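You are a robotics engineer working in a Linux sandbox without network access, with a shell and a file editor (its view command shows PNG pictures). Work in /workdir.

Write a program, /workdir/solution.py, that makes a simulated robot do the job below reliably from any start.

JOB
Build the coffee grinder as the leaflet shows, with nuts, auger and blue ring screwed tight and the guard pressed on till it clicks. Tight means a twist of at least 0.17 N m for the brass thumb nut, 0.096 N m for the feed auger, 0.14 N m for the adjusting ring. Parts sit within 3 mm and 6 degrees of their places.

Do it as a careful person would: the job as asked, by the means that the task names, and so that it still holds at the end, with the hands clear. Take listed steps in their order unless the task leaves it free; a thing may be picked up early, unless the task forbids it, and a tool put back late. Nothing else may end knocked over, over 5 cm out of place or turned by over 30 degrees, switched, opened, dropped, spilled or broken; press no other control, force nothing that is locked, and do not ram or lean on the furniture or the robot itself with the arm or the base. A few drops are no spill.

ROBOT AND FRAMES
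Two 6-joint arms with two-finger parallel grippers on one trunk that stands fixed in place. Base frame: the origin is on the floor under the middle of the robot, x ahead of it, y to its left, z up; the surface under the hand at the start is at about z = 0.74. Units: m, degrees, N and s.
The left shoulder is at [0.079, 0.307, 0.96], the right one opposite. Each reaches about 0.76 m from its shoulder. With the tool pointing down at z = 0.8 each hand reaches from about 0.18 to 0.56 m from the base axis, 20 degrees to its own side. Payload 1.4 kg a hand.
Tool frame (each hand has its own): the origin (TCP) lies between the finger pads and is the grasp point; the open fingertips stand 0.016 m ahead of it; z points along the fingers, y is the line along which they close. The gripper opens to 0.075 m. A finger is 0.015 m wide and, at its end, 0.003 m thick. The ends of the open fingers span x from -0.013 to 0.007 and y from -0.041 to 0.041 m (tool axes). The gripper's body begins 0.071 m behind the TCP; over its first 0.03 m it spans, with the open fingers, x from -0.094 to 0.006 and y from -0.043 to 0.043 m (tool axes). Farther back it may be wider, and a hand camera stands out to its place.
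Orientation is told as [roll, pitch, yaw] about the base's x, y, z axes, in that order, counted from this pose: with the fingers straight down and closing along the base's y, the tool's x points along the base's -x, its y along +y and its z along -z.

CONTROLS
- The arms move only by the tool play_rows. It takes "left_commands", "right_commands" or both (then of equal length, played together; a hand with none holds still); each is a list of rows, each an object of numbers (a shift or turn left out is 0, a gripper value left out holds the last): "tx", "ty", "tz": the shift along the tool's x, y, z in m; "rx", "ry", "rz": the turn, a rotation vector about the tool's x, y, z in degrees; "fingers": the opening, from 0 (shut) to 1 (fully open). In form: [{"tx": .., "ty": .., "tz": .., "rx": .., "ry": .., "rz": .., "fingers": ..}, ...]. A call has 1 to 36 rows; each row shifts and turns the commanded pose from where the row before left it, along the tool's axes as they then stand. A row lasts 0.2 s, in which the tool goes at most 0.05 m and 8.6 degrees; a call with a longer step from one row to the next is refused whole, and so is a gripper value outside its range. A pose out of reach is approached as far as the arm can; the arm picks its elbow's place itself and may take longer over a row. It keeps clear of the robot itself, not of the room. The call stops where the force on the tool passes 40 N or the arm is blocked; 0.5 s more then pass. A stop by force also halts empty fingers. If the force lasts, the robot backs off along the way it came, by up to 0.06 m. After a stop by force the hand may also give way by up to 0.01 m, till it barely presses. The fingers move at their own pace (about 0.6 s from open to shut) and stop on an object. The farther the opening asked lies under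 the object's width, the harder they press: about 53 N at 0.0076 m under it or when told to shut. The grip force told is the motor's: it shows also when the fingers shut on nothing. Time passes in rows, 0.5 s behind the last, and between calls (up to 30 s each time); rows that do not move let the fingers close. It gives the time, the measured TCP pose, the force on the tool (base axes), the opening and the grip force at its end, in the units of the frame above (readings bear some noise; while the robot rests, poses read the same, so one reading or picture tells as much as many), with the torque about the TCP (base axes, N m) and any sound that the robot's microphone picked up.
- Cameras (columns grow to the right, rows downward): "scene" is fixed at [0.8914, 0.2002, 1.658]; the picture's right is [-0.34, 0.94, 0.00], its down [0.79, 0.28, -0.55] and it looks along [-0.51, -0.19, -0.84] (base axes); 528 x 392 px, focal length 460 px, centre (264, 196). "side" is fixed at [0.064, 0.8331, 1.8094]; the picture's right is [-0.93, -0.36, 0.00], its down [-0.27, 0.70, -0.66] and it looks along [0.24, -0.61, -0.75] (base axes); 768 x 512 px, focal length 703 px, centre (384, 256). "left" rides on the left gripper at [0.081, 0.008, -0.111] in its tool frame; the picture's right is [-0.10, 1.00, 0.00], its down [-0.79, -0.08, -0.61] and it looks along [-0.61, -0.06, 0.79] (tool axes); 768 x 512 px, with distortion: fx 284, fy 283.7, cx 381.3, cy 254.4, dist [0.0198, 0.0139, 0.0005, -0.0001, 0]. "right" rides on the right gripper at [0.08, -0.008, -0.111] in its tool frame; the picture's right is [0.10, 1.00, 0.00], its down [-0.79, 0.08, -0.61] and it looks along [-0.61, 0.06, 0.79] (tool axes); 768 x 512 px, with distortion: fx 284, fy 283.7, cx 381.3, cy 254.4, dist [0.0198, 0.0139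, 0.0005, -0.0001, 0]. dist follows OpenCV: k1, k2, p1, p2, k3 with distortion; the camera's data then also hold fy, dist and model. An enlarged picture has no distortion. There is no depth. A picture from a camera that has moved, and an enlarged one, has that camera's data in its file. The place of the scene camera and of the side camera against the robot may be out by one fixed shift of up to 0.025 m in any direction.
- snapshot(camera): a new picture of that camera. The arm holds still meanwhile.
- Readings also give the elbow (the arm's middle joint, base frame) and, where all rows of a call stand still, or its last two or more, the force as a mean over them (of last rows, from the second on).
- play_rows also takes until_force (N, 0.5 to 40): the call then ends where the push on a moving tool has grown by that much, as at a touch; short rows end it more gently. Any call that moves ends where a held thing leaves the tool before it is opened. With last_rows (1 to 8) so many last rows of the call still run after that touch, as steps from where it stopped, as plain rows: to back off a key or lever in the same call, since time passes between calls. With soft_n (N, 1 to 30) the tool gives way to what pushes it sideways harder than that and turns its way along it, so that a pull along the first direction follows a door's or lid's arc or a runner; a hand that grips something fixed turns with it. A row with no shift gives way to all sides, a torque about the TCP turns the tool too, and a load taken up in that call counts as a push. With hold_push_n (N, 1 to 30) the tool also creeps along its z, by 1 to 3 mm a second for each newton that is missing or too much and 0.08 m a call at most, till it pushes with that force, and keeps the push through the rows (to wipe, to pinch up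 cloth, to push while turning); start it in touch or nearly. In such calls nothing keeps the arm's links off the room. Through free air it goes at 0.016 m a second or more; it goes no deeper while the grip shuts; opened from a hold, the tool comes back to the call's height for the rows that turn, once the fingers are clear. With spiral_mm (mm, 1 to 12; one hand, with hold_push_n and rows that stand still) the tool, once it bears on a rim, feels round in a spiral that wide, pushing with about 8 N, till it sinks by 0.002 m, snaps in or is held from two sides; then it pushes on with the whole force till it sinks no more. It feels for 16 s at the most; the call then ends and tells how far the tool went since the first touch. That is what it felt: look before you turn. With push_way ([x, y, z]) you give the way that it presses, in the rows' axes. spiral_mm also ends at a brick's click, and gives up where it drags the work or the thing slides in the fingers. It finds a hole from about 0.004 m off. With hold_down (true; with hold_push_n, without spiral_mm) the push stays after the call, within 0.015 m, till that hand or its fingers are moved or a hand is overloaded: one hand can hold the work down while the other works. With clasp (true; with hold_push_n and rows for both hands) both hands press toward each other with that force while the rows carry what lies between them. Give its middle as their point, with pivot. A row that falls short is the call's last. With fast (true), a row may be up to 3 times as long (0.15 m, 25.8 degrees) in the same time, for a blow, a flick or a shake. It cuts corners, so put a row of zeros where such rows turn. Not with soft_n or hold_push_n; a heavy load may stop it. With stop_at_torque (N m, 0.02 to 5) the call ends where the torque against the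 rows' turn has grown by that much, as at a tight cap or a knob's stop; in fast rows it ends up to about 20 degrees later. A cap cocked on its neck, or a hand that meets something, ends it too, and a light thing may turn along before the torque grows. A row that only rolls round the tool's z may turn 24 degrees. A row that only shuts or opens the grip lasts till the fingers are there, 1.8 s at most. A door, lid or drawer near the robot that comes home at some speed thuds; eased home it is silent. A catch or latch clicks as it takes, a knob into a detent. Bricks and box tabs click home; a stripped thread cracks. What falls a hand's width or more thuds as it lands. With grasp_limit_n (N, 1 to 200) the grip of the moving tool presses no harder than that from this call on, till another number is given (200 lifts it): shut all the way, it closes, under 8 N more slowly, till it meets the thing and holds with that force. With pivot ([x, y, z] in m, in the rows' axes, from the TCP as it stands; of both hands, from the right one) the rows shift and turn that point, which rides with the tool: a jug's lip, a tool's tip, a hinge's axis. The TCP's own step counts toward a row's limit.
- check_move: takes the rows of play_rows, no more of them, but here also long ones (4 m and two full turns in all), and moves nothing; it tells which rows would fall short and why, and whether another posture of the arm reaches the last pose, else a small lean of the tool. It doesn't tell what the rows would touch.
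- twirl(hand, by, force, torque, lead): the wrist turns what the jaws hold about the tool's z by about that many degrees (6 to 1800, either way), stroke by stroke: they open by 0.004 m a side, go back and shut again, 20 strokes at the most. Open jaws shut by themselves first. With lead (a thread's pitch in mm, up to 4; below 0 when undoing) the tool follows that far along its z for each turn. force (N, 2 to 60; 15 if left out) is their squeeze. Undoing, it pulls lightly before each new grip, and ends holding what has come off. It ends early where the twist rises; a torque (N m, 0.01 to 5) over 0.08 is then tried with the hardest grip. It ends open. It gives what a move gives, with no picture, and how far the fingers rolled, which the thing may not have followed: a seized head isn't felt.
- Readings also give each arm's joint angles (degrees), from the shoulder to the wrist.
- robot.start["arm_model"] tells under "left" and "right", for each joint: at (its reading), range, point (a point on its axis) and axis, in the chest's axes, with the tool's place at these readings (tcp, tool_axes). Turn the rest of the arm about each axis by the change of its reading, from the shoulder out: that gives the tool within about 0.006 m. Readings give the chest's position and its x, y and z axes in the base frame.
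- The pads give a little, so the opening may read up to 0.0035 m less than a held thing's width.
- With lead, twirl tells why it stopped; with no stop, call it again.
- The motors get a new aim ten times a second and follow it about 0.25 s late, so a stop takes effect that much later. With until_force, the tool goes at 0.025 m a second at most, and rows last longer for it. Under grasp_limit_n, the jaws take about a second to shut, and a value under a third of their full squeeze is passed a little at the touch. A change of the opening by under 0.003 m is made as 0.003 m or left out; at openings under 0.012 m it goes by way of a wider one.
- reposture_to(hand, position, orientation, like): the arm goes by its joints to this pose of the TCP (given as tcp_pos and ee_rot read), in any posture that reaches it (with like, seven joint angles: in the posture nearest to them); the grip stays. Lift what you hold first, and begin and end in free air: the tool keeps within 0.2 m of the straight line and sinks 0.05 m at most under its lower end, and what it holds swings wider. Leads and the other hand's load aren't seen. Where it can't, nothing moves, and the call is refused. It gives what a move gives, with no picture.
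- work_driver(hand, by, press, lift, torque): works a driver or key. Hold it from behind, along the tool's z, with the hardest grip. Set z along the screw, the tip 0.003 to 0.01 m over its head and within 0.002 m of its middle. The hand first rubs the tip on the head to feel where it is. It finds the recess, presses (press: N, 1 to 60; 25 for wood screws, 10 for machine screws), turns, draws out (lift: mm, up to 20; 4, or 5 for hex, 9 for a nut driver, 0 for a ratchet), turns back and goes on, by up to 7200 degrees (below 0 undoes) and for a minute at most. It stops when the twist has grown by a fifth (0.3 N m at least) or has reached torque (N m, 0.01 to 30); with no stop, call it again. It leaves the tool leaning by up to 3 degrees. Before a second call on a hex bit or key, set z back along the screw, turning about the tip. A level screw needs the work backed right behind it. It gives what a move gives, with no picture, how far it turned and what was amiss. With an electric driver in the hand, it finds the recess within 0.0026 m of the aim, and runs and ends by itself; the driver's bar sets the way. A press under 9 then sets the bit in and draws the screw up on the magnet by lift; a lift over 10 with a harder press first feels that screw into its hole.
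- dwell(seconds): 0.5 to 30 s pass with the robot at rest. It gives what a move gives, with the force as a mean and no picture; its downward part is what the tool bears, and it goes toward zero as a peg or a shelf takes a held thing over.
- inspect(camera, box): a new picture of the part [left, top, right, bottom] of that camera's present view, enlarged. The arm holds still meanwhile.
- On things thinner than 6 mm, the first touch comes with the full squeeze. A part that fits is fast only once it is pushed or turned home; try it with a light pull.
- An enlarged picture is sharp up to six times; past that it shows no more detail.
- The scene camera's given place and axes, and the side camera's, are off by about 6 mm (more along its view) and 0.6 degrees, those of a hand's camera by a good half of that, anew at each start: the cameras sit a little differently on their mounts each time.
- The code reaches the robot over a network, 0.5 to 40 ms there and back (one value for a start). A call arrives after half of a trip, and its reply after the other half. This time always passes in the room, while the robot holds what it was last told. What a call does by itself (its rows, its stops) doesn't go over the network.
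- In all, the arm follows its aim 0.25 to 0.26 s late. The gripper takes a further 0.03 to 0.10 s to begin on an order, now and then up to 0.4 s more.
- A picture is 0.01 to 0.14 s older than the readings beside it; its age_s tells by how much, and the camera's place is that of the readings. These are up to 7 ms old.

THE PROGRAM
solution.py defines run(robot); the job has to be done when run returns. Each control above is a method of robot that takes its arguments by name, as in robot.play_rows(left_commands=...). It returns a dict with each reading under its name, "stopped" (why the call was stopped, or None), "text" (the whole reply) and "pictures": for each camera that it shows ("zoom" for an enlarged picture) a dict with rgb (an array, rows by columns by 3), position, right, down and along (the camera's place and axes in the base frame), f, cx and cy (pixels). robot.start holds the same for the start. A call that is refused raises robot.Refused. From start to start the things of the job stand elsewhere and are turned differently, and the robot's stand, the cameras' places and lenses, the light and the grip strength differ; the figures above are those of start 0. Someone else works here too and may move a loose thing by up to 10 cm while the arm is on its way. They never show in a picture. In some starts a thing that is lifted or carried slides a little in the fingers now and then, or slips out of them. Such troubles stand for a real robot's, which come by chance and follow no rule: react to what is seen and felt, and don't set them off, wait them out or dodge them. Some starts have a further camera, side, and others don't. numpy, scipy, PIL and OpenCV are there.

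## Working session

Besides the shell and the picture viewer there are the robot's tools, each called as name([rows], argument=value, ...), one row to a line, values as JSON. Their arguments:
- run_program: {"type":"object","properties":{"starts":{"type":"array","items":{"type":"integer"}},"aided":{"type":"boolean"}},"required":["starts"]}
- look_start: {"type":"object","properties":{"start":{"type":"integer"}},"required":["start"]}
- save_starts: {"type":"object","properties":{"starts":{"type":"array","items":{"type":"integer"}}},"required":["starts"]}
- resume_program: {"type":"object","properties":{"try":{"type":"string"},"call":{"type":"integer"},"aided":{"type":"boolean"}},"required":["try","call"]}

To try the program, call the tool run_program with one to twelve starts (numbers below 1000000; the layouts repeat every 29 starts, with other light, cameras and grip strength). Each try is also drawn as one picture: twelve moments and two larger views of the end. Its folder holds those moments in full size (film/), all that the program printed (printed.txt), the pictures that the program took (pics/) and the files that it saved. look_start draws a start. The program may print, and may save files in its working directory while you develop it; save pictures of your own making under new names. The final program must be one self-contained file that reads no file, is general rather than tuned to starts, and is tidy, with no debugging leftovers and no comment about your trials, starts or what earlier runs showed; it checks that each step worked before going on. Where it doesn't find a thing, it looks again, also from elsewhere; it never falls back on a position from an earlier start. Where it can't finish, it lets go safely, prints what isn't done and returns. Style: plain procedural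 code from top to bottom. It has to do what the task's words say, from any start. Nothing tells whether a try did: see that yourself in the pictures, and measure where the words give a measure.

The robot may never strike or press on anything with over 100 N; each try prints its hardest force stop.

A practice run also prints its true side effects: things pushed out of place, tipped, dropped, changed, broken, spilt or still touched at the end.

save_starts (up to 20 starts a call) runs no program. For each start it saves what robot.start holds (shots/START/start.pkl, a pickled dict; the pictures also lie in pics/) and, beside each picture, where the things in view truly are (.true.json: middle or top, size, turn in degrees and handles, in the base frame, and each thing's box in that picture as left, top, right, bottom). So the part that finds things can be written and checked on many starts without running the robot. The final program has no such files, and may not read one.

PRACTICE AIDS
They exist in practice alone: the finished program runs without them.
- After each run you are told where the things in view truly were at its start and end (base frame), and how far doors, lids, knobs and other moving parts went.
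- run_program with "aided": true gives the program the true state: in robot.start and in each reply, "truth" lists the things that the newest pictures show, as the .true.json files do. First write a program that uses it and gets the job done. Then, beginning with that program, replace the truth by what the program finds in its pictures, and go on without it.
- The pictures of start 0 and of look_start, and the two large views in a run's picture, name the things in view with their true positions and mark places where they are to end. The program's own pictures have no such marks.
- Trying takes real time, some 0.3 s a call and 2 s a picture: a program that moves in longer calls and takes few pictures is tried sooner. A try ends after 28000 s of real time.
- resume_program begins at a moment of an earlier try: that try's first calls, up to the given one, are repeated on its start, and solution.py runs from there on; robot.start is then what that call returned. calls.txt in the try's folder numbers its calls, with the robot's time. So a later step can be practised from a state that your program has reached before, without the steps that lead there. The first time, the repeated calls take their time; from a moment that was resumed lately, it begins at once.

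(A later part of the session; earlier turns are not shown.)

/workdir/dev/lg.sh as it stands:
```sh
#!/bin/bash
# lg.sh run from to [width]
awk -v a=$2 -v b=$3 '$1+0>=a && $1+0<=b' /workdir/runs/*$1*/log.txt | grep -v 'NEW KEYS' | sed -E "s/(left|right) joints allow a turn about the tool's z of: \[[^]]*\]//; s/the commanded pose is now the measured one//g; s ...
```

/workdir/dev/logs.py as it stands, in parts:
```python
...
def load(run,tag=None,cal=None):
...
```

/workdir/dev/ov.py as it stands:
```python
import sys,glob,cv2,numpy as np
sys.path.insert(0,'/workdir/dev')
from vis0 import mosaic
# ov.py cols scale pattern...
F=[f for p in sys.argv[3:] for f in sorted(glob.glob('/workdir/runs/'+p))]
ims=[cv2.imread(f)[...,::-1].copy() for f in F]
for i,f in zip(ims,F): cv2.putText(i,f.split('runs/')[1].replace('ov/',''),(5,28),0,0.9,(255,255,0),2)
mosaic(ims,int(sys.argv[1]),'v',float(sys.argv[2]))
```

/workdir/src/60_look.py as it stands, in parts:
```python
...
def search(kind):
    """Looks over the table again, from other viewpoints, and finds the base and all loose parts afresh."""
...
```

View /workdir/pics/v.png

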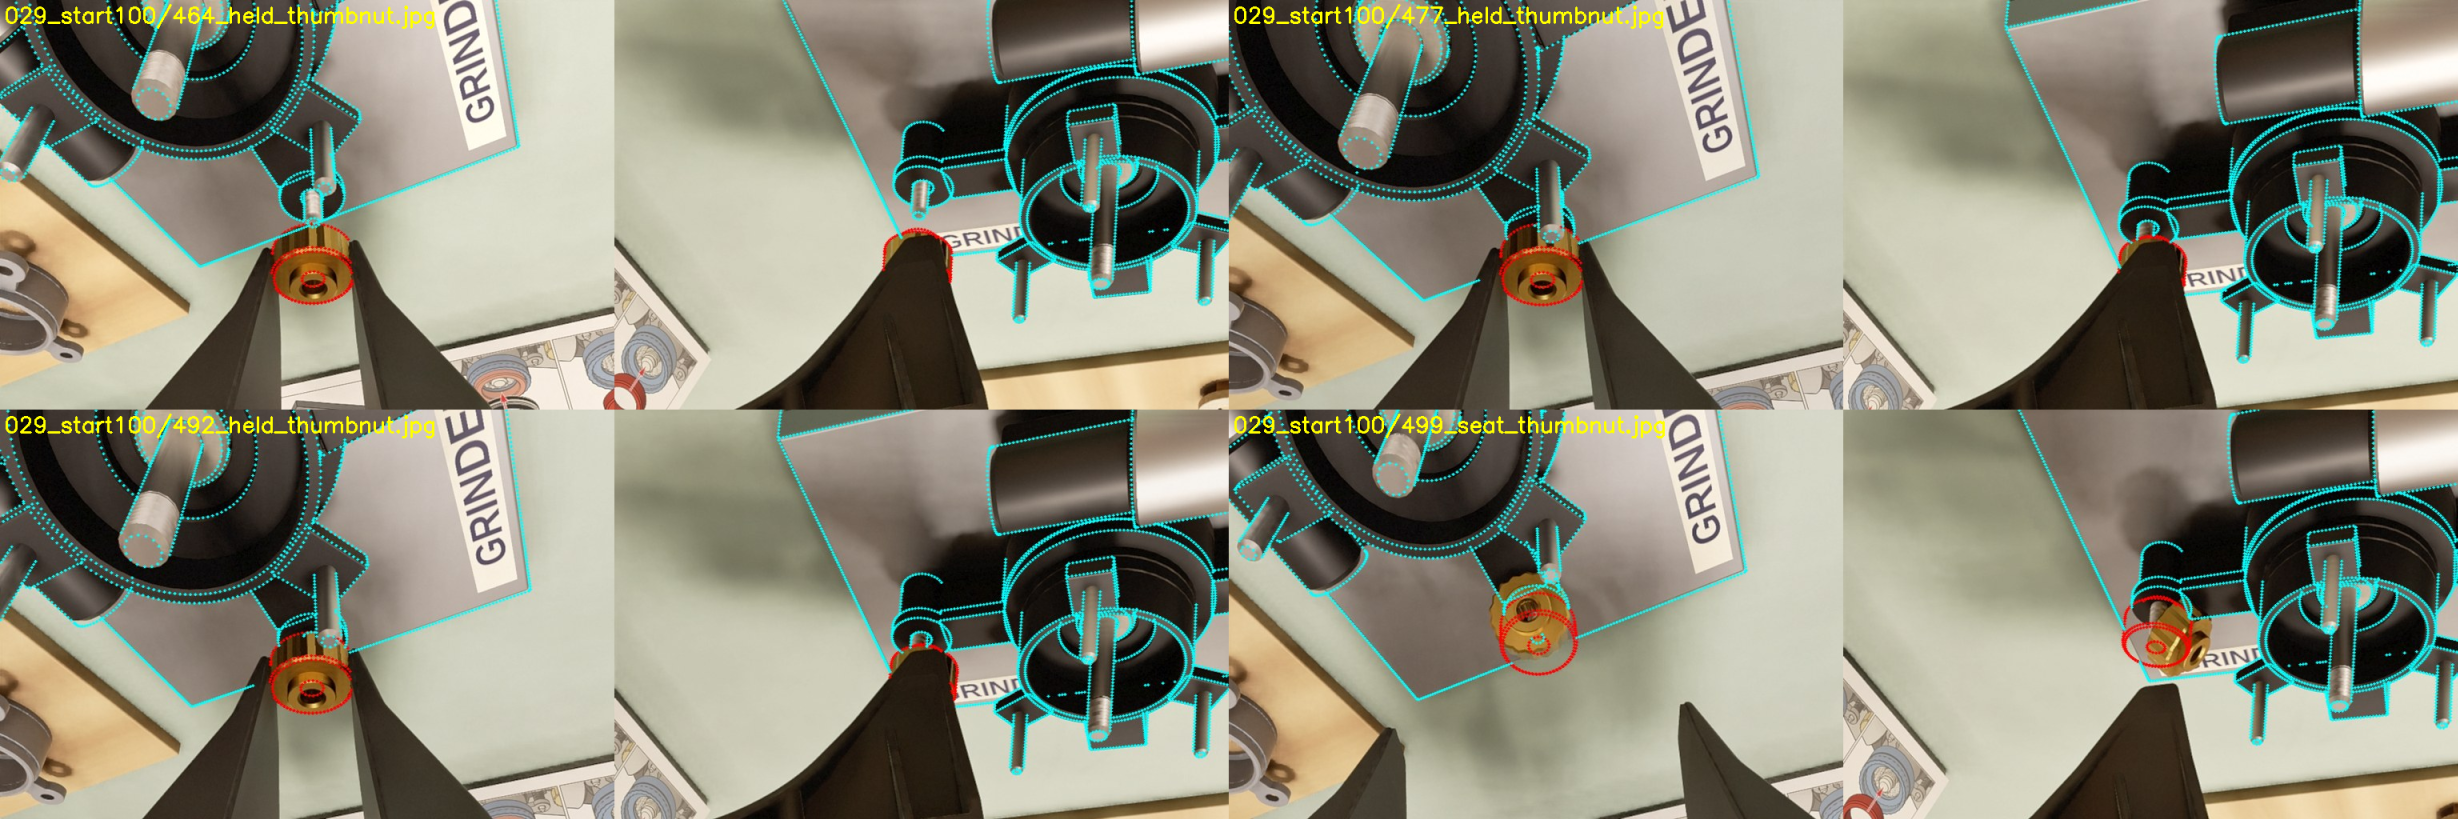

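```bash
cd /workdir/dev; sed -n 1,358p ../src/42_find.py | awk '/^def (best_fit|rating|scan|guesses|find_parts|edge_patches|ground_height|colour_of|slid|find_base)/,/^$/' ; grep -n "^LYING\|^RESTING" ../src/*.py; rm -f ../pics/v.png; cd ..; python3 dev/ov.py 1 0.8 '029_start100/ov/448_*.jpg'
```

```text
def ground_height(points):
    """The height of the table, the boards or the base's plate under points, with the boards' edges smoothed."""
    flat = np.asarray(points) * [1, 1, 0] + UP * (TABLE + BOARD) / 2
    inside = [np.min(TRAY.solids[0].half[:2] - np.abs(carried(inverse(board.pose), flat)[..., :2]), -1)
              for board in job.boards]
    on_plate = np.all(np.abs(carried(inverse(job.base.pose), flat)[..., :2]) < BASE.solids[0].half[:2], -1)
    on_board = np.clip(0.5 + np.max(inside + [flat[..., 0] * 0 - 1], 0) / (12 * MM), 0, 1)
    return TABLE + np.maximum((BOARD - TABLE) * on_board, 12 * MM * on_plate)

def edge_patches(views, centre, radius, grain):
    """Patches that tell, for eight directions, how surely such an edge runs near each pixel."""
    parts = [part for part in (patch(view, centre, radius, grain) for view in views) if part]
    for part in parts:
        maps = []
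        for angle in np.arange(8) * np.pi / 8:
            strength = edge_strength(part.slopes, np.float32(np.cos(angle)), np.float32(np.sin(angle)))
            clear = cv2.dilate(strength ** 2 / (strength ** 2 + 0.03 ** 2), np.ones((2, 2)))
            clear = cv2.GaussianBlur(clear, (0, 0), 0.8) - 0.5 * cv2.GaussianBlur(clear, (0, 0), 5)
            maps.append(np.where(part.free > 0, clear, np.float32(0.05)))
        part.maps, part.grain = np.array(maps), grain
    return parts

def scan(kind, parts, centre, radius):
    """Slides the kind's outline over the ground round centre. Gives (score, pose) for each way that it may lie."""
    if not parts:
        return []
    places = grid(centre - radius, centre + radius + 1e-6, 1.5 * parts[0].grain, 0).reshape(-1, 3)
    places[:, 2] = TABLE if kind.name == BASE.name else ground_height(places)
    places = np.concatenate([places + UP * rise * MM for rise in ((0, 7) if kind in (WASHER, PADDLE, CONE) else (0,))])
    moves = [np.int32(np.rint(pixels_of(part, places + kind.middle) - pixels_of(part, centre + kind.middle)))
             for part in parts]
    found = []
    for rotation in resting_turns(kind):
        origin = -(kind.hull @ rotation[2]).min() * UP - (rotation @ kind.middle) * [1, 1, 0]
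        pose, total = frame(rotation, centre + origin), 0
        for part, move in zip(parts, moves):
            eye = carried(inverse(pose), part.pose[:3, 3]) - kind.middle
            points, ways = rough_outline(kind, eye, max(2 * MM, round(kind.radius / 6, 3)))
            total = total + agreement(part, carried(pose, points), ways @ rotation.T, move)
        found.append((total.max() / len(parts), frame(rotation, places[total.argmax()] + origin)))
    return sorted(found, key=lambda pair: -pair[0])

def slid(solids, pose, view, centre, radius, reach, cover=()):
    """The pose shifted across the line of sight to where a picture bears it out best."""
    grain = reach / 12
    for part in edge_patches([view], centre, radius + reach, grain):
        points, ways = outline(solids, carried(inverse(pose), view.pose[:3, 3]), 4 * grain, placed(cover, inverse(pose)))
        points, ways = carried(pose, points), ways @ pose[:3, :3].T
        seen = sample(part.free, pixels_of(part, points)[None])[0] > 0 if len(points) else []
        if np.any(seen):
            moves = np.mgrid[-12:13, -12:13].reshape(2, -1).T
            move = moves[np.argmax(agreement(part, points[seen], ways[seen], moves) - 2e-4 * dot(moves, moves))]
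            depth = (centre - view.pose[:3, 3]) @ view.pose[:3, 2]
            return shifted(pose, view.pose[:3, :2] @ move * depth / part.f)
    return pose

def colour_of(kind, pose, views):
    """A part's brightness, redness and blueness against those of the table."""
    inside = (kind.hull[::3] + kind.hull[::3][::-1] * 0.1) / 1.1
    inside = carried(pose, inside[clearance(kind.solids, inside) < 0])
    colours = []
    for view in views:
        pixels = pixels_of(view, inside)[None]
        colours.append((tint(sample(view.rgb, pixels)) - view.arm.table)[sample(open_pixels(view), pixels) > 0])
    return np.median(np.concatenate(colours + [np.zeros((1, 3))]), 0)

def rating(kind, found, views):
    """How well a fit's edges and colour bear the kind out."""
    return found.score - min(0.025 * colour_gap(kind, colour_of(kind, found.pose, views)), 0.3)

def best_fit(kind, poses, views, grains, spread, cover=(), slack=0.35 * MM):
    """Fits from each of the poses, a coil also turned, and refines the best at the finest grain."""
    radius = extent(kind) + kind.height / 2
    starts = [pose @ frame(turn(UP * spin)) for pose in poses for spin in kind.spins]
    if len(starts) == 1:
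        return fit(kind.solids, starts[0], views, radius, grains, spread, cover, slack)
    best = max((fit(kind.solids, pose, views, radius, grains[:-1], spread, cover, slack) for pose in starts),
               key=lambda guess: guess.score)
    return fit(kind.solids, best.pose, views, radius, grains[-2:], spread, cover, slack, best.shifts)

def guesses(kind, views, spots, count):
    """Fits of the kind near the spots, the best first."""
    reach, scans = min(0.7 * kind.radius, 20 * MM) + 6 * MM, []
    grain = np.clip(kind.radius / 25, 1.2 * MM, 2.4 * MM)
    for spot in spots:
        near = views_on(views, spot, kind.radius, 4)
        for score, pose in scan(kind, edge_patches(near, spot, reach + extent(kind), grain), spot, reach)[:1]:
            scans.append((rating(kind, Record(score=score, pose=pose), near), pose, near))
    found = []
    for _, pose, near in sorted(scans, key=lambda entry: -entry[0])[:count]:
        found.append(refit(kind, pose, near, (grain / MM, grain / MM / 1.5)))
        found[-1].rating = rating(kind, found[-1], near)
    return sorted(found, key=lambda guess: -guess.rating)

def find_base(views, spots, reach):
    """Finds the base, with what is built on it, round some spots."""
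    whole = kind(BASE.name, BASE.colour, [solid for item in built() for solid in placed(item.kind.solids, item.seat)], folds=1)
    scans = []
    for spot in spots:
        scans += scan(whole, edge_patches(views_on(views, spot, 0.06, 4), spot, 0.125 + reach, 3 * MM), spot, reach)[:3]
    found = [fit(whole.solids, frame(pose[:3, :3], [*pose[:2, 3], TABLE]), views_on(views, pose[:3, 3], 0.06, 4), 0.16, (3, 2), LYING_FLAT)
             for _, pose in sorted(scans, key=lambda pair: -pair[0])[:5]]
    if not found:
        raise Failed("the base isn't found")
    move_base(max(found, key=lambda guess: guess.score).pose)
    job.base_lost = False

def find_parts(views, kinds):
    """Looks for the parts that are missing: on and round the boards, and round the places where any were lost."""
    ground = chart(views, (0.16, -0.6), (0.8, 0.68))
    off = np.abs(ground.cells - np.mean([board.pose[:3, 3] for board in job.boards], 0))
    allowed = (beside_boards(ground.cells) < 0.05) | ((off[..., 0] < 0.19) & (off[..., 1] < 0.2))
    possible = (job.table > job.foreign)[cell_of(ground.cells)]
    for item in job.things:
        allowed &= ~covered(item, ground.cells, 4 * MM)
        possible &= ~covered(item, ground.cells, 1 * MM)
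    rests = [centre_of(item) for item in job.fittings if item.kind is REST]
    for kind in kinds:
        lost = [centre_of(item) for item in job.lost if item.kind is kind]
        area = np.any([flat_length(ground.cells - centre) < 0.07 * (1 + len(lost)) for centre in lost] + [allowed], 0) & possible
        wanted = len(kind.seats) - len(parts_of(kind))
        spots = likely_spots(kind, ground, area, int(np.clip(0.3 / kind.radius, 6, 18)) + 4 * len(lost)) if wanted else []
        found = guesses(kind, views, spots, wanted + 2 + len(lost))
        for guess in found:
            guess.rating -= 0.08 * (kind is SPRING and slant(guess.pose) > 45 * DEG)
            guess.rating -= 0.12 * sum(flat_length(carried(guess.pose, kind.middle) - centre) < 12 * MM for centre in lost + rests)
        for guess in sorted(found, key=lambda guess: -guess.rating):
            item = thing(kind, guess.pose)
            under = np.array([*centre_of(item)[:2], max(ground_height(centre_of(item)) + 1 * MM, BOARD)])
            if wanted and not any(covered(other, under, 2 * MM) for other in job.things):
                job.things.append(item)
                item.rating = guess.rating
                allowed &= ~covered(item, ground.cells, 4 * MM)
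                wanted -= 1

../src/00_head.py:33:LYING_FLAT = (8 * MM, 8 * MM, 4 * MM, 0.7 * DEG, 0.7 * DEG, 10 * DEG)
../src/00_head.py:34:RESTING = (6 * MM, 6 * MM, 1 * MM, 0.4 * DEG, 0.4 * DEG, 15 * DEG)
../src/00_head.py:35:LYING_ANYHOW = (6 * MM, 6 * MM, 4 * MM, 15 * DEG, 15 * DEG, 15 * DEG)
```

View /workdir/pics/v.png

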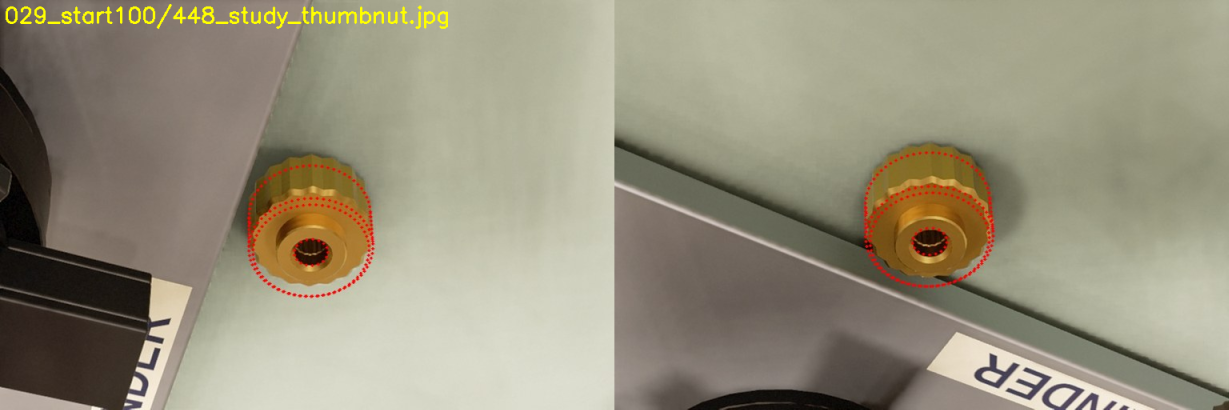

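```bash
cd /workdir; grep -E "FAILED|SEARCH|study feed|take feed|nudge|NUDGE|press " runs/029_start144/log.txt | sed -E 's/ t[0-9]+ r[0-9]+ / /; s/SEARCH (feed auger|grinder base).*(feed auger [^;]*;).*/SEARCH \2/' | cut -c1-150 | head -60; dev/lg.sh 029_start144 395 415 170; cat dev/x9.py; python3 - <<'E'
import glob,re,numpy as np,collections
D=collections.defaultdict(list)
for r in sorted(glob.glob('/workdir/runs/02[89]_start*')):
    L=open(r+'/log.txt').read().split('\n')
    for i,l in enumerate(L):
        m=re.search(r' study (.*?) (-?[0-9.]+) moved',l)
        if m:
            nxt=' '.join(L[i+1:i+12]);ok=(' take '+m.group(1)) in L[i+1] and (' held ' in nxt or 'let go' in nxt) and 'FAILED' not in nxt.split(' held ')[0]
            D[m.group(1),ok].append(float(m.group(2)))
for k in sorted(D): print(k,len(D[k]),sorted(D[k])[:6] if k[1] else sorted(D[k])[::-1][:14])
E
```

```text
97 study feed auger 0.50 moved [0.7 1.7 1.4] at [299.  534.6 749.4] tilt 90
97 NUDGE feed auger 24.0
97 press feed auger l lean 10
108 study feed auger 0.11 moved [15.3 -9.6 -0. ] at [297.5 525.  749.3] tilt 90
108 NUDGED 14.3
410 FAILED the base isn't where it was @ two_views<sight_seated<screw<fit_part
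456 SEARCH feed auger [334 152 760] t87 r0.39;
606 study feed auger 0.19 moved [-1.2 -8.2  2.5] at [333.5 144.  762.7] tilt 180
649 SEARCH feed auger [522 -85 758] t7 r0.35;
653 study feed auger 0.02 moved [ 1.8  0.3 -1.1] at [524.5 -85.4 757.9] tilt 0
695 SEARCH feed auger [335 130 759] t87 r0.35;
699 study feed auger 0.18 moved [-4.6  4.8  0.2] at [330.5 135.  760.1] tilt 90
742 SEARCH feed auger [665  11 749] t1 r0.29;
746 study feed auger 0.22 moved [-1.   0.3  1.4] at [664.3  12.3 751.1] tilt 180
746 take feed auger l c17.0 [l45 r0 y2]->[l-35 r0 y-125] stop 0 w18 g[-9. -0.  3.] to [376 248 767]
755 FAILED the fingers missed the feed auger @ take<stage<fetch<fit_part
762 study feed auger 0.21 moved [11.7 -3.8  0.7] at [674.8   8.7 751.1] tilt 180
805 SEARCH feed auger [686 177 751] t13 r0.33;
809 study feed auger 0.26 moved [4.5 1.6 1. ] at [690.8 179.6 752.6] tilt 14
809 take feed auger l c7.5 [l36 r11 y-33]->[l29 r0 y-2] stop 0 w18 g[ 6. -0. 22.] to [374 260 770]
820 FAILED the fingers missed the feed auger @ take<stage<fetch<fit_part
827 study feed auger 0.22 moved [10.6  4.7  1.5] at [699.7 185.4 751.2] tilt 180
869 SEARCH feed auger [702 176 748] t9 r0.31;
873 study feed auger 0.21 moved [2.2 2.1 2.3] at [704.6 179.  751.1] tilt 0
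915 SEARCH feed auger [332 168 763] t0 r0.36;
919 study feed auger 0.20 moved [-1.6 -5.6 -0.4] at [331.3 162.7 763. ] tilt 180
962 SEARCH feed auger [482 -39 755] t4 r0.32;
966 study feed auger 0.15 moved [ 2.  -0.3 -0.4] at [484.1 -39.5 755. ] tilt 11
1008 SEARCH feed auger [720 295 749] t2 r0.32;
1012 study feed auger 0.16 moved [ 0.9 -0.4  1.5] at [721.6 294.7 751.1] tilt 180
1054 SEARCH feed auger [753 284 749] t82 r0.35;
1058 study feed auger 0.34 moved [-1.6 -7.5  1.1] at [751.9 277.1 751.1] tilt 76
1100 SEARCH feed auger [712 228 752] t2 r0.31;
1104 study feed auger 0.21 moved [-3.5 -4.9 -3.1] at [708.9 223.5 749.3] tilt 90
1146 SEARCH feed auger [351 578 746] t10 r0.41;
1150 study feed auger 0.45 moved [1.5 6.1 2.9] at [353.4 584.8 749.3] tilt 90
1150 take feed auger l c13.6 [l44 r1 y10]->[l-34 r0 y75] stop 0 w18 g[-9. -0. 20.] to [410 497 769]
1173 study feed auger 0.54 moved [-0.3  2.7  0.1] at [413.7 495.8 759.2] tilt 180
1173 take feed auger l c14.6 [l-35 r0 y74]->[l45 r0 y-18] stop 0 w18 g[7. 0. 2.] to [373 404 766]
1196 study feed auger 0.54 moved [-2.7 -0.  -0.6] at [375.7 403.2 756.8] tilt 90
1196 take feed auger l c10.4 [l-25 r0 y-17]->[l65 r0 y1] stop 0 w18 g[12.  0. 16.] to [389 102 823]
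1723 press finger guard l lean 10
396 settle 0 moves from [-0.3 0 -0.9] to 0.6 [-0.3 0 -0.9] [-0.01 -0.22 -0.58]
397 shut F [0.7 0.1 0.2] T [ 0.03 0.02 -0.05] open 23.1 grip 6
400 settle 0 moves from [-1.5 -0.4 -0.4] to 0.7 [-1.5 -0.4 -0.4] [ 0.2 -0.09 -0.23]
401 shut F [-1.3 -0.5 1.6] T [ 0.03 0 -0.02] open 24.4 grip 7
404 settle 0 moves from [-1. -0.9 -0.9] to 0.8 [-1. -0.9 -0.9] [ 0.17 -0.16 -0.45]
405 shut F [-0.9 0.2 0.7] T [ 0.01 0.01 -0.05] open 22.9 grip 7
406 stroke False F [-1.9 -1.5 2. ] T [ 0.03 -0.01 0.03] open 23.1 grip 6 -213
410 FAILED the base isn't where it was @ two_views<sight_seated<screw<fit_part
_bb=bring_base
def bring_base():
    _bb()
    if start_number() in (100,144) and not hasattr(job,'nudged'):
        job.nudged=True
        for item in [i for i in loose() if i.kind in (SPRING,AUGER) and slant(i.pose)>45*DEG][:1]:
            study(item);say('NUDGE',item.kind.name,mm(beside_boards(centre_of(item))));nudge(item);study(item);say('NUDGED',mm(beside_boards(centre_of(item))))
('adjusting ring', True) 19 [0.68, 0.69, 0.7, 0.7, 0.7, 0.71]
('brass thumb nut', False) 18 [0.62, 0.61, 0.52, 0.28, 0.24, 0.22, 0.22, 0.21, 0.21, 0.18, 0.17, 0.17, 0.16, 0.1]
('brass thumb nut', True) 73 [0.51, 0.51, 0.51, 0.51, 0.53, 0.55]
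('burr carrier', False) 1 [0.22]
('burr carrier', True) 24 [0.39, 0.62, 0.63, 0.65, 0.65, 0.65]
('cone burr', False) 1 [0.18]
('cone burr', True) 24 [0.43, 0.47, 0.48, 0.48, 0.49, 0.49]
('drive gear', False) 1 [0.02]
('drive gear', True) 27 [0.61, 0.62, 0.63, 0.63, 0.64, 0.65]
('feed auger', False) 20 [0.71, 0.69, 0.59, 0.5, 0.34, 0.26, 0.22, 0.22, 0.21, 0.21, 0.21, 0.21, 0.2, 0.19]
('feed auger', True) 29 [0.45, 0.48, 0.49, 0.52, 0.52, 0.52]
('felt washer', True) 20 [0.67, 0.7, 0.7, 0.7, 0.71, 0.72]
('finger guard', False) 9 [0.28, 0.26, 0.24, 0.2, 0.15, 0.05, 0.03, -0.02, -0.2]
('finger guard', True) 23 [0.3, 0.31, 0.61, 0.62, 0.62, 0.63]
('grinding chamber', True) 40 [0.41, 0.51, 0.52, 0.56, 0.57, 0.59]
('hopper gasket', False) 15 [0.12, 0.04, -0.01, -0.01, -0.01, -0.01, -0.03, -0.06, -0.06, -0.07, -0.07, -0.1, -0.12, -0.13]
('hopper gasket', True) 23 [0.56, 0.57, 0.62, 0.64, 0.64, 0.64]
('paddle wheel', True) 20 [0.72, 0.73, 0.73, 0.74, 0.74, 0.74]
('ring burr', True) 20 [0.64, 0.64, 0.64, 0.66, 0.67, 0.67]
('short spring', False) 14 [0.59, 0.54, 0.45, 0.43, 0.33, 0.31, 0.3, 0.26, 0.24, 0.05, 0.04, -0.02, -0.07, -0.12]
('short spring', True) 76 [0.31, 0.34, 0.35, 0.38, 0.39, 0.41]
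```

```bash
cd /workdir; grep -E "study (finger guard 0.3|burr carrier 0.39|grinding chamber 0.41|short spring 0.3[145]|cone burr 0.43)" runs/02[89]_*/log.txt | cut -c1-150; ls runs/029_start144/ov | grep -E "^(39|40|41)"; ls runs/029_start144/pics | grep -E "^4(09|1[0-2])"; dev/lg.sh 029_start144 350 395 170 | grep -E "seated|screw"; dev/lg.sh 029_start144 411 470 170 | grep -vE "settle|shut" | cut -c1-170; grep -h -o "views \[[^]]*\]\|sc [0-9.]* \[[^]]*\]" runs/029_*/log.txt | sed -E 's/.*\[//; s/\]//' | python3 -c "
import sys,numpy as np
a=np.array([l.split() for l in sys.stdin],float);print(len(a),np.percentile(a,[0,0.5,1,2,5,25,50],axis=0).T.round(2),np.sort(a.max(1))[:12])"
```

```text
runs/028_start106/log.txt:73 t122 r268 study short spring 0.31 moved [-0.4  3.4  0.7] at [413.6 -18.1 744.7] tilt 90
runs/028_start106/log.txt:834 t1236 r2493 study short spring 0.34 moved [1.2 0.6 0.4] at [365.3 324.9 753.2] tilt 90
runs/028_start109/log.txt:1405 t1951 r4392 study finger guard 0.30 moved [2.3 1.5 1.9] at [460.  -51.8 753.8] tilt 0
runs/028_start90/log.txt:930 t1424 r2654 study burr carrier 0.39 moved [6.2 1.4 0.8] at [ 607.3 -182.6  759.3] tilt 0
runs/028_start90/log.txt:1097 t1678 r3465 study finger guard 0.31 moved [ 2.7  0.9 -0.1] at [ 611.3 -284.1  759.8] tilt 0
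runs/028_start97/log.txt:925 t1297 r2546 study short spring 0.35 moved [ 2.3  2.7 -0.1] at [ 695.3 -361.1  755. ] tilt 0
runs/029_start100/log.txt:62 t121 r270 study short spring 0.31 moved [ 4.3 -9.1  0. ] at [336.5  27.3 744.8] tilt 90
runs/029_start127/log.txt:156 t274 r566 study grinding chamber 0.41 moved [-2.5 -4.3 -1.8] at [518.7 -74.5 770.5] tilt 1
runs/029_start142/log.txt:575 t968 r1946 study cone burr 0.43 moved [ 0.3 -2.7 -0.3] at [302.5   9.1 749.3] tilt 0
392_seat_thumbnut.jpg
392_seat_thumbnut.pkl
366 seated brass thumb nut h 6.2 sc 0.66 [0.57 0.64] [-0.2 0 6.2] tilt 0.4 spin -0.0 | TRUE [-68.4 -0.1] z 38-53 tilt 0 yaw 126
366 screw brass thumb nut l run 210 lean 20
372 seated brass thumb nut h 6.4 sc 0.74 [0.63 0.63] [0 0.1 6.4] tilt 0.4 spin -0.0 | TRUE [-68.4 -0.1] z 38-53 tilt 0 yaw 126
392 seated brass thumb nut h 4.1 sc 0.76 [0.63 0.65] [0 0.1 4.1] tilt 0.1 spin -0.0 | TRUE [-68.4 -0.1] z 36-51 tilt 0 yaw 44
456 SEARCH grinder base finger guard [ 514 -216 760] t0 r0.65; burr carrier [517 -49 758] t0 r0.61; adjusting ring [344 466 754] t0 r0.65; hopper gasket [ 414 -186 753] t
460 seated brass thumb nut h 1.4 sc 0.68 [0.61 0.62] [-0.3 0.3 1.4] tilt 0.8 spin 0.0 | TRUE [-68. 0.] z 33-48 tilt 0 yaw -133
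460 screw brass thumb nut l run 210 lean 15
466 seated brass thumb nut h 1.6 sc 0.72 [0.59 0.6 ] [0 0.4 1.6] tilt 0.5 spin -0.0 | TRUE [-68. 0.] z 33-48 tilt 0 yaw -133
469 stroke False F [-0.5 0.7 -0.7] T [ 0 -0.07 -0.01] open 24.4 grip 6 -207
689 [[0.29 0.38 0.43 0.47 0.49 0.57 0.62]
 [0.43 0.46 0.47 0.49 0.52 0.58 0.62]] [0.44 0.47 0.48 0.48 0.48 0.49 0.5  0.5  0.5  0.5  0.5  0.51]
```

```bash
cd /workdir; ls runs/029_start144/pics | wc -l; ls runs/029_start144/pics | sed -n '1,400p' | grep png | tr '\n' ' ' | cut -c1-1500; sed -n '404,413p' runs/029_start144/calls.txt; python3 - <<'E'
import pickle,numpy as np
np.set_printoptions(precision=1,suppress=True,linewidth=200)
M=pickle.load(open('runs/029_start144/moves.pkl','rb'))
for m in M:
    if 400<=m[0]<=413: print(m[0],m[1],'aim',np.degrees(m[3]),'j',np.degrees(m[4]),'F',m[5],'op %.1f'%(m[7]*1000),m[8])
E
cat src/30_cam.py
```

```text
1002
000_left.png 000_right.png 000_scene.png 000_side.png 007_right.png 009_right.png 012_right.png 014_right.png 017_right.png 019_right.png 022_right.png 024_right.png 027_right.png 029_right.png 033_left.png 035_left.png 038_left.png 040_left.png 043_left.png 045_left.png 048_left.png 050_left.png 053_left.png 055_left.png 059_zoom.png 061_zoom.png 067_zoom.png 086_zoom.png 089_zoom.png 093_zoom.png 1002_left.png 1004_left.png 1006_left.png 1009_left.png 1011_left.png 1013_left.png 1015_left.png 1017_left.png 1019_left.png 1021_left.png 1024_zoom.png 1026_zoom.png 1028_right.png 1030_right.png 1032_right.png 1034_right.png 1036_right.png 1038_right.png 1040_right.png 1042_right.png 1044_right.png 1046_right.png 1049_left.png 1051_left.png 1053_left.png 1055_left.png 1058_left.png 1060_left.png 1062_left.png 1064_left.png 1066_left.png 1068_left.png 1071_zoom.png 1073_zoom.png 1075_right.png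 1077_right.png 1079_right.png 1081_right.png 1083_right.png 1085_right.png 1087_right.png 1089_right.png 1091_right.png 1093_right.png 1096_left.png 1098_left.png 109_zoom.png 1100_left.png 1102_left.png 1104_left.png 1106_left.png 1108_left.png 1111_left.png 1113_left.png 1115_left.png 1118_zoom.png 1120_zoom.png 1122_right.png 1124_right.png 1126_right.png 1128_right.png 112_zoom.png 1130_right.png 1132_right.png 1134_right.png 1136_right.png 1138_right.png 1140_right.png 1143_left.png 1145_left.png 1147_left.png 1149_left.png 114_zoom.png 1151_left.png 1153_left.png 1156_left.png 1158_le
404 697.0 s play_rows
405 699.0 s play_rows
406 708.6 s play_rows
407 709.3 s play_rows
408 713.3 s play_rows
409 713.3 s inspect
410 713.3 s inspect
411 714.6 s play_rows
412 716.3 s play_rows
413 717.4 s play_rows
400 left aim [ 22.9  36.4  99.7  50.1 109.8 110.5] j [ 23.3  36.   99.7  50.  110.1 110.1] F [-1.4  1.  -0.1] op 34.1 None
401 left aim [ 22.9  36.4  99.7  50.1 109.8 110.5] j [ 23.2  36.3  99.2  50.5 110.  110.5] F [-1.3 -0.5  1.6] op 24.4 None
402 left aim [  17.2   36.1  101.1   47.9   72.4 -102.9] j [  17.8   35.3  101.2   47.3   71.1 -102. ] F [-1.3 -0.9  1. ] op 24.4 None
403 left aim [  17.2   36.1  101.1   47.9   72.4 -102.9] j [  17.7   35.7  101.1   47.7   71.8 -102.4] F [-0.8 -0.5 -0.1] op 34.5 None
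404 left aim [ 22.9  36.4  99.8  50.  109.8 110.5] j [ 23.2  36.   99.7  50.1 110.1 110.3] F [-0.8  0.9  0.7] op 34.5 None
405 left aim [ 22.9  36.4  99.8  50.  109.8 110.5] j [ 23.3  36.2  99.5  50.2 110.1 110.6] F [-0.9  0.2  0.7] op 22.9 None
406 left aim [  17.3   36.2  101.2   47.8   72.4 -102.9] j [  17.9   35.5  101.4   47.    71.1 -102. ] F [-1.9 -1.5  2. ] op 23.1 None
407 left aim [  17.3   36.2  101.2   47.8   72.4 -102.9] j [  17.8   35.9  101.3   47.2   71.8 -102.2] F [-1.1  0.2  1. ] op 34.1 None
408 left aim [ 22.9  36.4  99.9  49.8 109.8 110.5] j [ 25.1  36.3 100.4  56.4 103.2 108.3] F [-8.4 -4.1  2.8] op 33.4 None
411 left aim [ 22.9  36.4  99.9  49.8 109.8 110.5] j [ 25.1  36.3 100.4  56.9 103.  108.5] F [-8.2 -4.8  2.3] op 37.8 None
412 left aim [ 25.2  30.   95.3  67.  103.1 108.5] j [ 25.5  31.6  95.1  66.8 102.5 108.6] F [ 0.3 -0.3 -0.6] op 38.5 None
413 left aim [ 25.2  30.   95.3  67.  103.1 108.5] j [ 25.5  31.6  95.   67.1 102.5 108.6] F [-0.4  0.7 -0.9] op 75.0 None

# ---------------------------------------------------------------- pictures

def make_view(arm, picture):
    track_joints(arm, told_camera(picture) @ inverse(arm.told_mount), arm.joints, 0.015 * DEG)
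    hand = hand_pose(arm)
    return Record(arm=arm, rgb=picture["rgb"], f=picture["f"], fy=picture.get("fy", picture["f"]),
                  cx=picture["cx"], cy=picture["cy"], dist=np.array(picture.get("dist", np.zeros(5)), float),
                  joints=arm.joints - arm.play, hand=hand, pose=hand @ arm.mount, opening=arm.opening)


def camera_rays(view, pixels):
    lens = np.array([[view.f, 0, view.cx], [0, view.fy, view.cy], [0, 0, 1]])
    flat = cv2.undistortPoints(np.array(pixels, float).reshape(-1, 1, 2), lens, view.dist)[:, 0]
    return np.hstack([flat, np.ones((len(flat), 1))])


def pixels_of(view, points):
    x, y, depth = view.pose[:3, :3].T @ (np.reshape(points, (-1, 3)) - view.pose[:3, 3]).T
    depth = np.maximum(depth, 1e-3)
    x, y = x / depth, y / depth
    if view.dist.any():
        k1, k2, p1, p2 = view.dist[:4]
        r = np.minimum(x * x + y * y, 4.0)
        gain = 1 + r * (k1 + r * k2)
        x, y = x * gain + 2 * p1 * x * y + p2 * (r + 2 * x * x), y * gain + p1 * (r + 2 * y * y) + 2 * p2 * x * y
    return np.stack([view.cx + view.f * x, view.cy + view.fy * y], -1).reshape(*np.shape(points)[:-1], 2)


def look(arm):
    return make_view(arm, job.robot.snapshot(camera=arm.name)["pictures"][arm.name])


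def look_at(arm, points, border=12):
    """An enlarged picture that holds the given points."""
    pixels = pixels_of(altered(arm.lens, pose=hand_pose(arm) @ arm.mount), points)
    low, high = pixels.min(0) - border, pixels.max(0) + border
    half = np.array([1.5, 1.0]) * np.clip(np.max((high - low) / [3.0, 2.0]), 43, 255)
    middle = np.clip((low + high) / 2, half, [768, 512] - half)
    box = np.rint(np.concatenate([middle - half, middle + half])).astype(int).tolist()
    return make_view(arm, job.robot.inspect(camera=arm.name, box=box)["pictures"]["zoom"])


def hand_shadow(view, part):
    """The pixels of a picture, or of a part of it, that the view's own gripper covers."""
    finger = np.array([(6, 0, 16), (6, 2, 16), (-6, 0, 16), (-6, 2, 16), (6.5, 7, -12), (-32, 0, -12), (7, 0, -12),
                       (7, 29, -60), (-85, 3, -55), (-85, 29, -55), (7, 3, -60)]) * MM + [0, view.opening / 2, 0]
    body = np.array([(x, y, z) for x in (-94, 9) for y in (-52, 0, 52) for z in (-52, -85)]) * MM
    mask = np.zeros(part.rgb.shape[:2], np.uint8)
    for points in (finger[:7], finger[4:], finger[:7] * [1, -1, 1], finger[4:] * [1, -1, 1], body):
        cv2.fillConvexPoly(mask, cv2.convexHull(np.int32(pixels_of(part, carried(view.hand, points)))), 1)
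    return mask
```

```bash
cd /workdir; ls runs/029_start144/pics | grep -E "^(39[0-9]|4[01][0-9])_.*png"; python3 - <<'E'
import cv2,glob,numpy as np
fs=sorted(f for f in glob.glob('/workdir/runs/029_start144/pics/*_zoom.png') if 392<=int(f.split('/')[-1].split('_')[0])<=418)
print(fs)
cv2.imwrite('/workdir/pics/v.png',np.hstack([cv2.resize(cv2.imread(f),(576,384)) for f in fs[-4:]]))
E
dev/lg.sh 029_start144 366 396 170 | grep -E "shut|settle|stroke"
```

```text
399_zoom.png
400_zoom.png
406_zoom.png
407_zoom.png
413_zoom.png
414_zoom.png
['/workdir/runs/029_start144/pics/399_zoom.png', '/workdir/runs/029_start144/pics/400_zoom.png', '/workdir/runs/029_start144/pics/406_zoom.png', '/workdir/runs/029_start144/pics/407_zoom.png', '/workdir/runs/029_start144/pics/413_zoom.png', '/workdir/runs/029_start144/pics/414_zoom.png']
374 settle 1 moves from [ 0.1 0.6 -1.6] to 0.9 [-0.1 0.9 -1.2] [ 1.27 0.12 -0.48]
375 shut F [ 0.3 -1.2 0.3] T [0.03 0 0.02] open 24.2 grip 6
378 settle 0 moves from [-0.4 -2. 0.1] to 0.9 [-0.4 -2. 0.1] [ 0.3 -0.05 -0.31]
379 shut F [-0.1 -1.2 -0.1] T [0.01 0 0.01] open 24.0 grip 11
382 settle 0 moves from [-0.2 -1.2 -0.5] to 0.6 [-0.2 -1.2 -0.5] [ 0.19 -0.1 -0.53]
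383 shut F [-1.1 -0.3 0.3] T [ 0.03 -0.05 0 ] open 24.4 grip 8
386 settle 0 moves from [-0.6 -1.2 -0.4] to 0.7 [-0.6 -1.2 -0.4] [ 0.2 -0.04 -0.23]
387 shut F [-1.3 -0.6 1.5] T [-0.03 -0.03 -0.03] open 22.9 grip 7
392 settle 0 moves from [-0.1 1. -0.8] to 0.7 [-0.1 1. -0.8] [ 0.12 -0.27 -0.31]
393 shut F [-0.5 0.4 0.3] T [ 0.02 -0.02 0 ] open 24.4 grip 8
396 settle 0 moves from [-0.3 0 -0.9] to 0.6 [-0.3 0 -0.9] [-0.01 -0.22 -0.58]
```

View /workdir/pics/v.png

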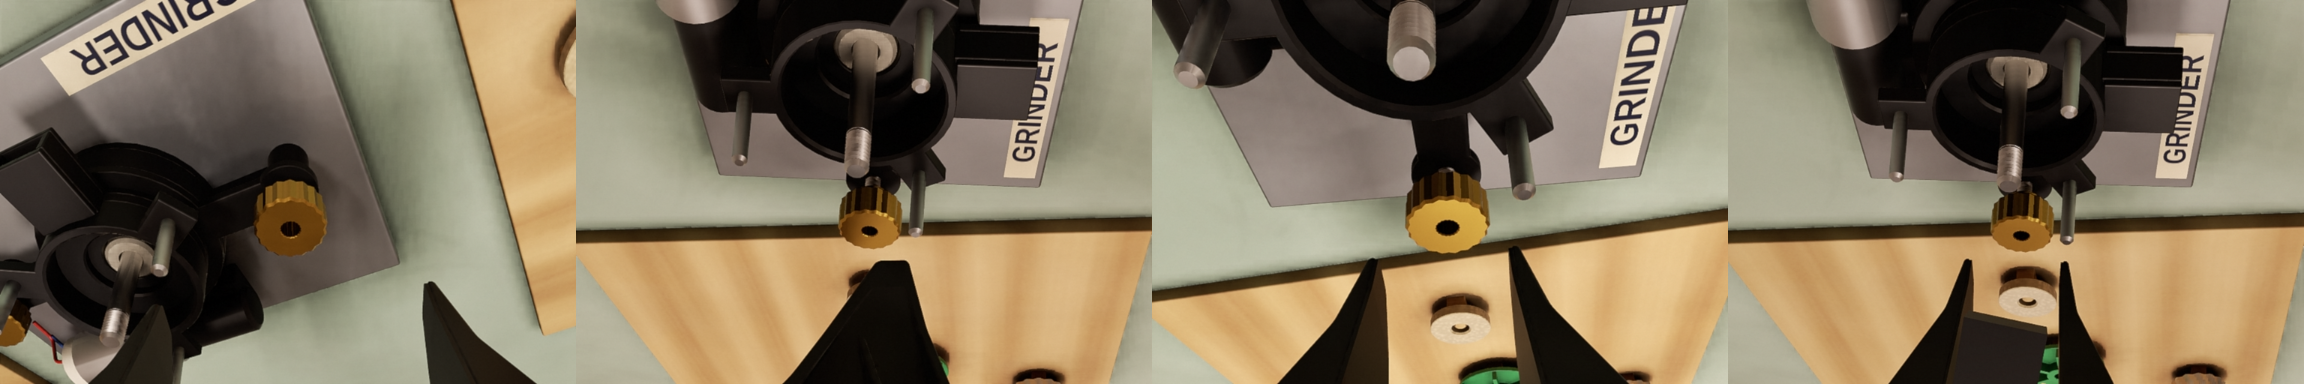

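```bash
cd /workdir; cat > dev/st_hit.py <<'E'
import pickle,glob,sys,re,numpy as np
np.set_printoptions(precision=1,suppress=True,linewidth=200)
for r in sorted(glob.glob('/workdir/runs/%s_start*'%sys.argv[1])):
    try: M=pickle.load(open(r+'/moves.pkl','rb'))
    except Exception: continue
    L=[(int(l.split()[0]),' '.join(l.split()[3:6])) for l in open(r+'/log.txt') if re.match(r'\d+ t\d+ r\d+ (take|screw|press|SEARCH|FAILED)',l)]
    last=-9
    for m in M:
        e=np.degrees(m[3]-m[4]);step=[s for c,s in L if c<m[0]][-1:] or ['']
        if (np.abs(e)>[1.6,3,2.6,2.8,2.8,3.5]).any() and 'base' not in step[0] and 'press' not in step[0]:
            if m[0]>last+3: print(r[-8:],m[0],m[1][0],step[0],'err',e,'F',m[5],'dj6 %.0f'%np.degrees(m[3][5]-m[2][0][5]),'op %.0f'%(m[7]*1000))
            last=m[0]
E
python3 dev/st_hit.py '02[89]' | cut -c1-150
```

```text
start100 36 l  err [ 0.4  2.3 -3.5  2.3  0.6  0.9] F [-1.8  0.8 -0.5] dj6 47 op 75
start101 693 r screw feed auger err [-0.2  2.  -2.7  1.2  0.4  0.7] F [-1.8 -1.8 -0.4] dj6 37 op 74
start106 1185 r take finger guard err [ 0.   3.2  0.9 -0.6 -0.   0.1] F [-2.9 -2.5  6.5] dj6 -0 op 15
start109 1115 r take short spring err [-0.5 -0.4 -0.8 -3.2  0.3  0.3] F [-4.3 -1.9  0.7] dj6 0 op 74
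start109 1395 r take finger guard err [-0.   2.9  0.  -3.   0.   0. ] F [-3.4 -3.6  8.3] dj6 0 op 15
_start90 289 r take brass thumb err [  6.1  -1.1  -1.4  -0.4 -14.6   3.2] F [  6.1 -10.4   1.1] dj6 -1 op 23
_start97 354 l screw brass thumb err [ 0.3  2.3 -3.4  1.9  0.6  0.5] F [-3.3  2.3 -0.3] dj6 79 op 35
_start97 495 l screw brass thumb err [ 0.  -0.6  3.  -1.7  0.1 -0.4] F [ 0.4 -0.6 -0.3] dj6 -2 op 35
_start97 722 r screw feed auger err [ 0.3  2.2 -2.9  1.6  0.4 -0.5] F [-1.6 -1.6  0.5] dj6 -71 op 28
start100 36 l  err [ 0.3  2.3 -3.5  2.1  0.4  0.8] F [-2.1  0.7 -0.5] dj6 47 op 75
start121 1247 r SEARCH hopper gasket err [ 0.1  1.8 -2.9  1.9  0.5  0.7] F [-2.1 -0.5 -1. ] dj6 40 op 75
start121 1502 l SEARCH hopper gasket err [ 0.5  1.3 -2.6  1.   0.5  0.9] F [-1.   1.6 -1.5] dj6 58 op 75
start127 147 l take grinding chamber err [-0.1  0.2  0.3  3.1 -1.1  0.2] F [ 1.  -2.1  0.9] dj6 1 op 22
start131 394 l screw brass thumb err [-1.9  0.8 -1.7 -5.4  6.4  2.3] F [-6.9 -4.7  4.6] dj6 213 op 34
start131 410 l screw brass thumb err [-1.   0.6 -1.9 -7.3  2.6  2.7] F [-8.2 -1.6  2.6] dj6 44 op 34
start131 439 l screw brass thumb err [-1.1  1.  -0.5 -0.8  4.4 -0.8] F [-3.5 -3.3  1.6] dj6 -212 op 23
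start134 47 r  err [ 0.1 -1.   2.8 -1.5  0.6  0.5] F [-2.3 -1.9 -1.1] dj6 73 op 75
start134 487 r screw brass thumb err [ 0.3 -0.1  3.3 -1.8 -0.1  0.6] F [-1.9 -2.3  1.7] dj6 72 op 23
start144 408 l screw brass thumb err [-2.2  0.1 -0.5 -6.6  6.6  2.2] F [-8.4 -4.1  2.8] dj6 213 op 33
_start95 350 l screw brass thumb err [-0.  -0.9  2.7 -1.5  0.   0.1] F [-1.7  1.1 -0.2] dj6 0 op 75
_start95 917 r take short spring err [-0.   0.9 -0.3  2.8 -0.1  0. ] F [-0.7 -1.1 -0.9] dj6 0 op 9
```

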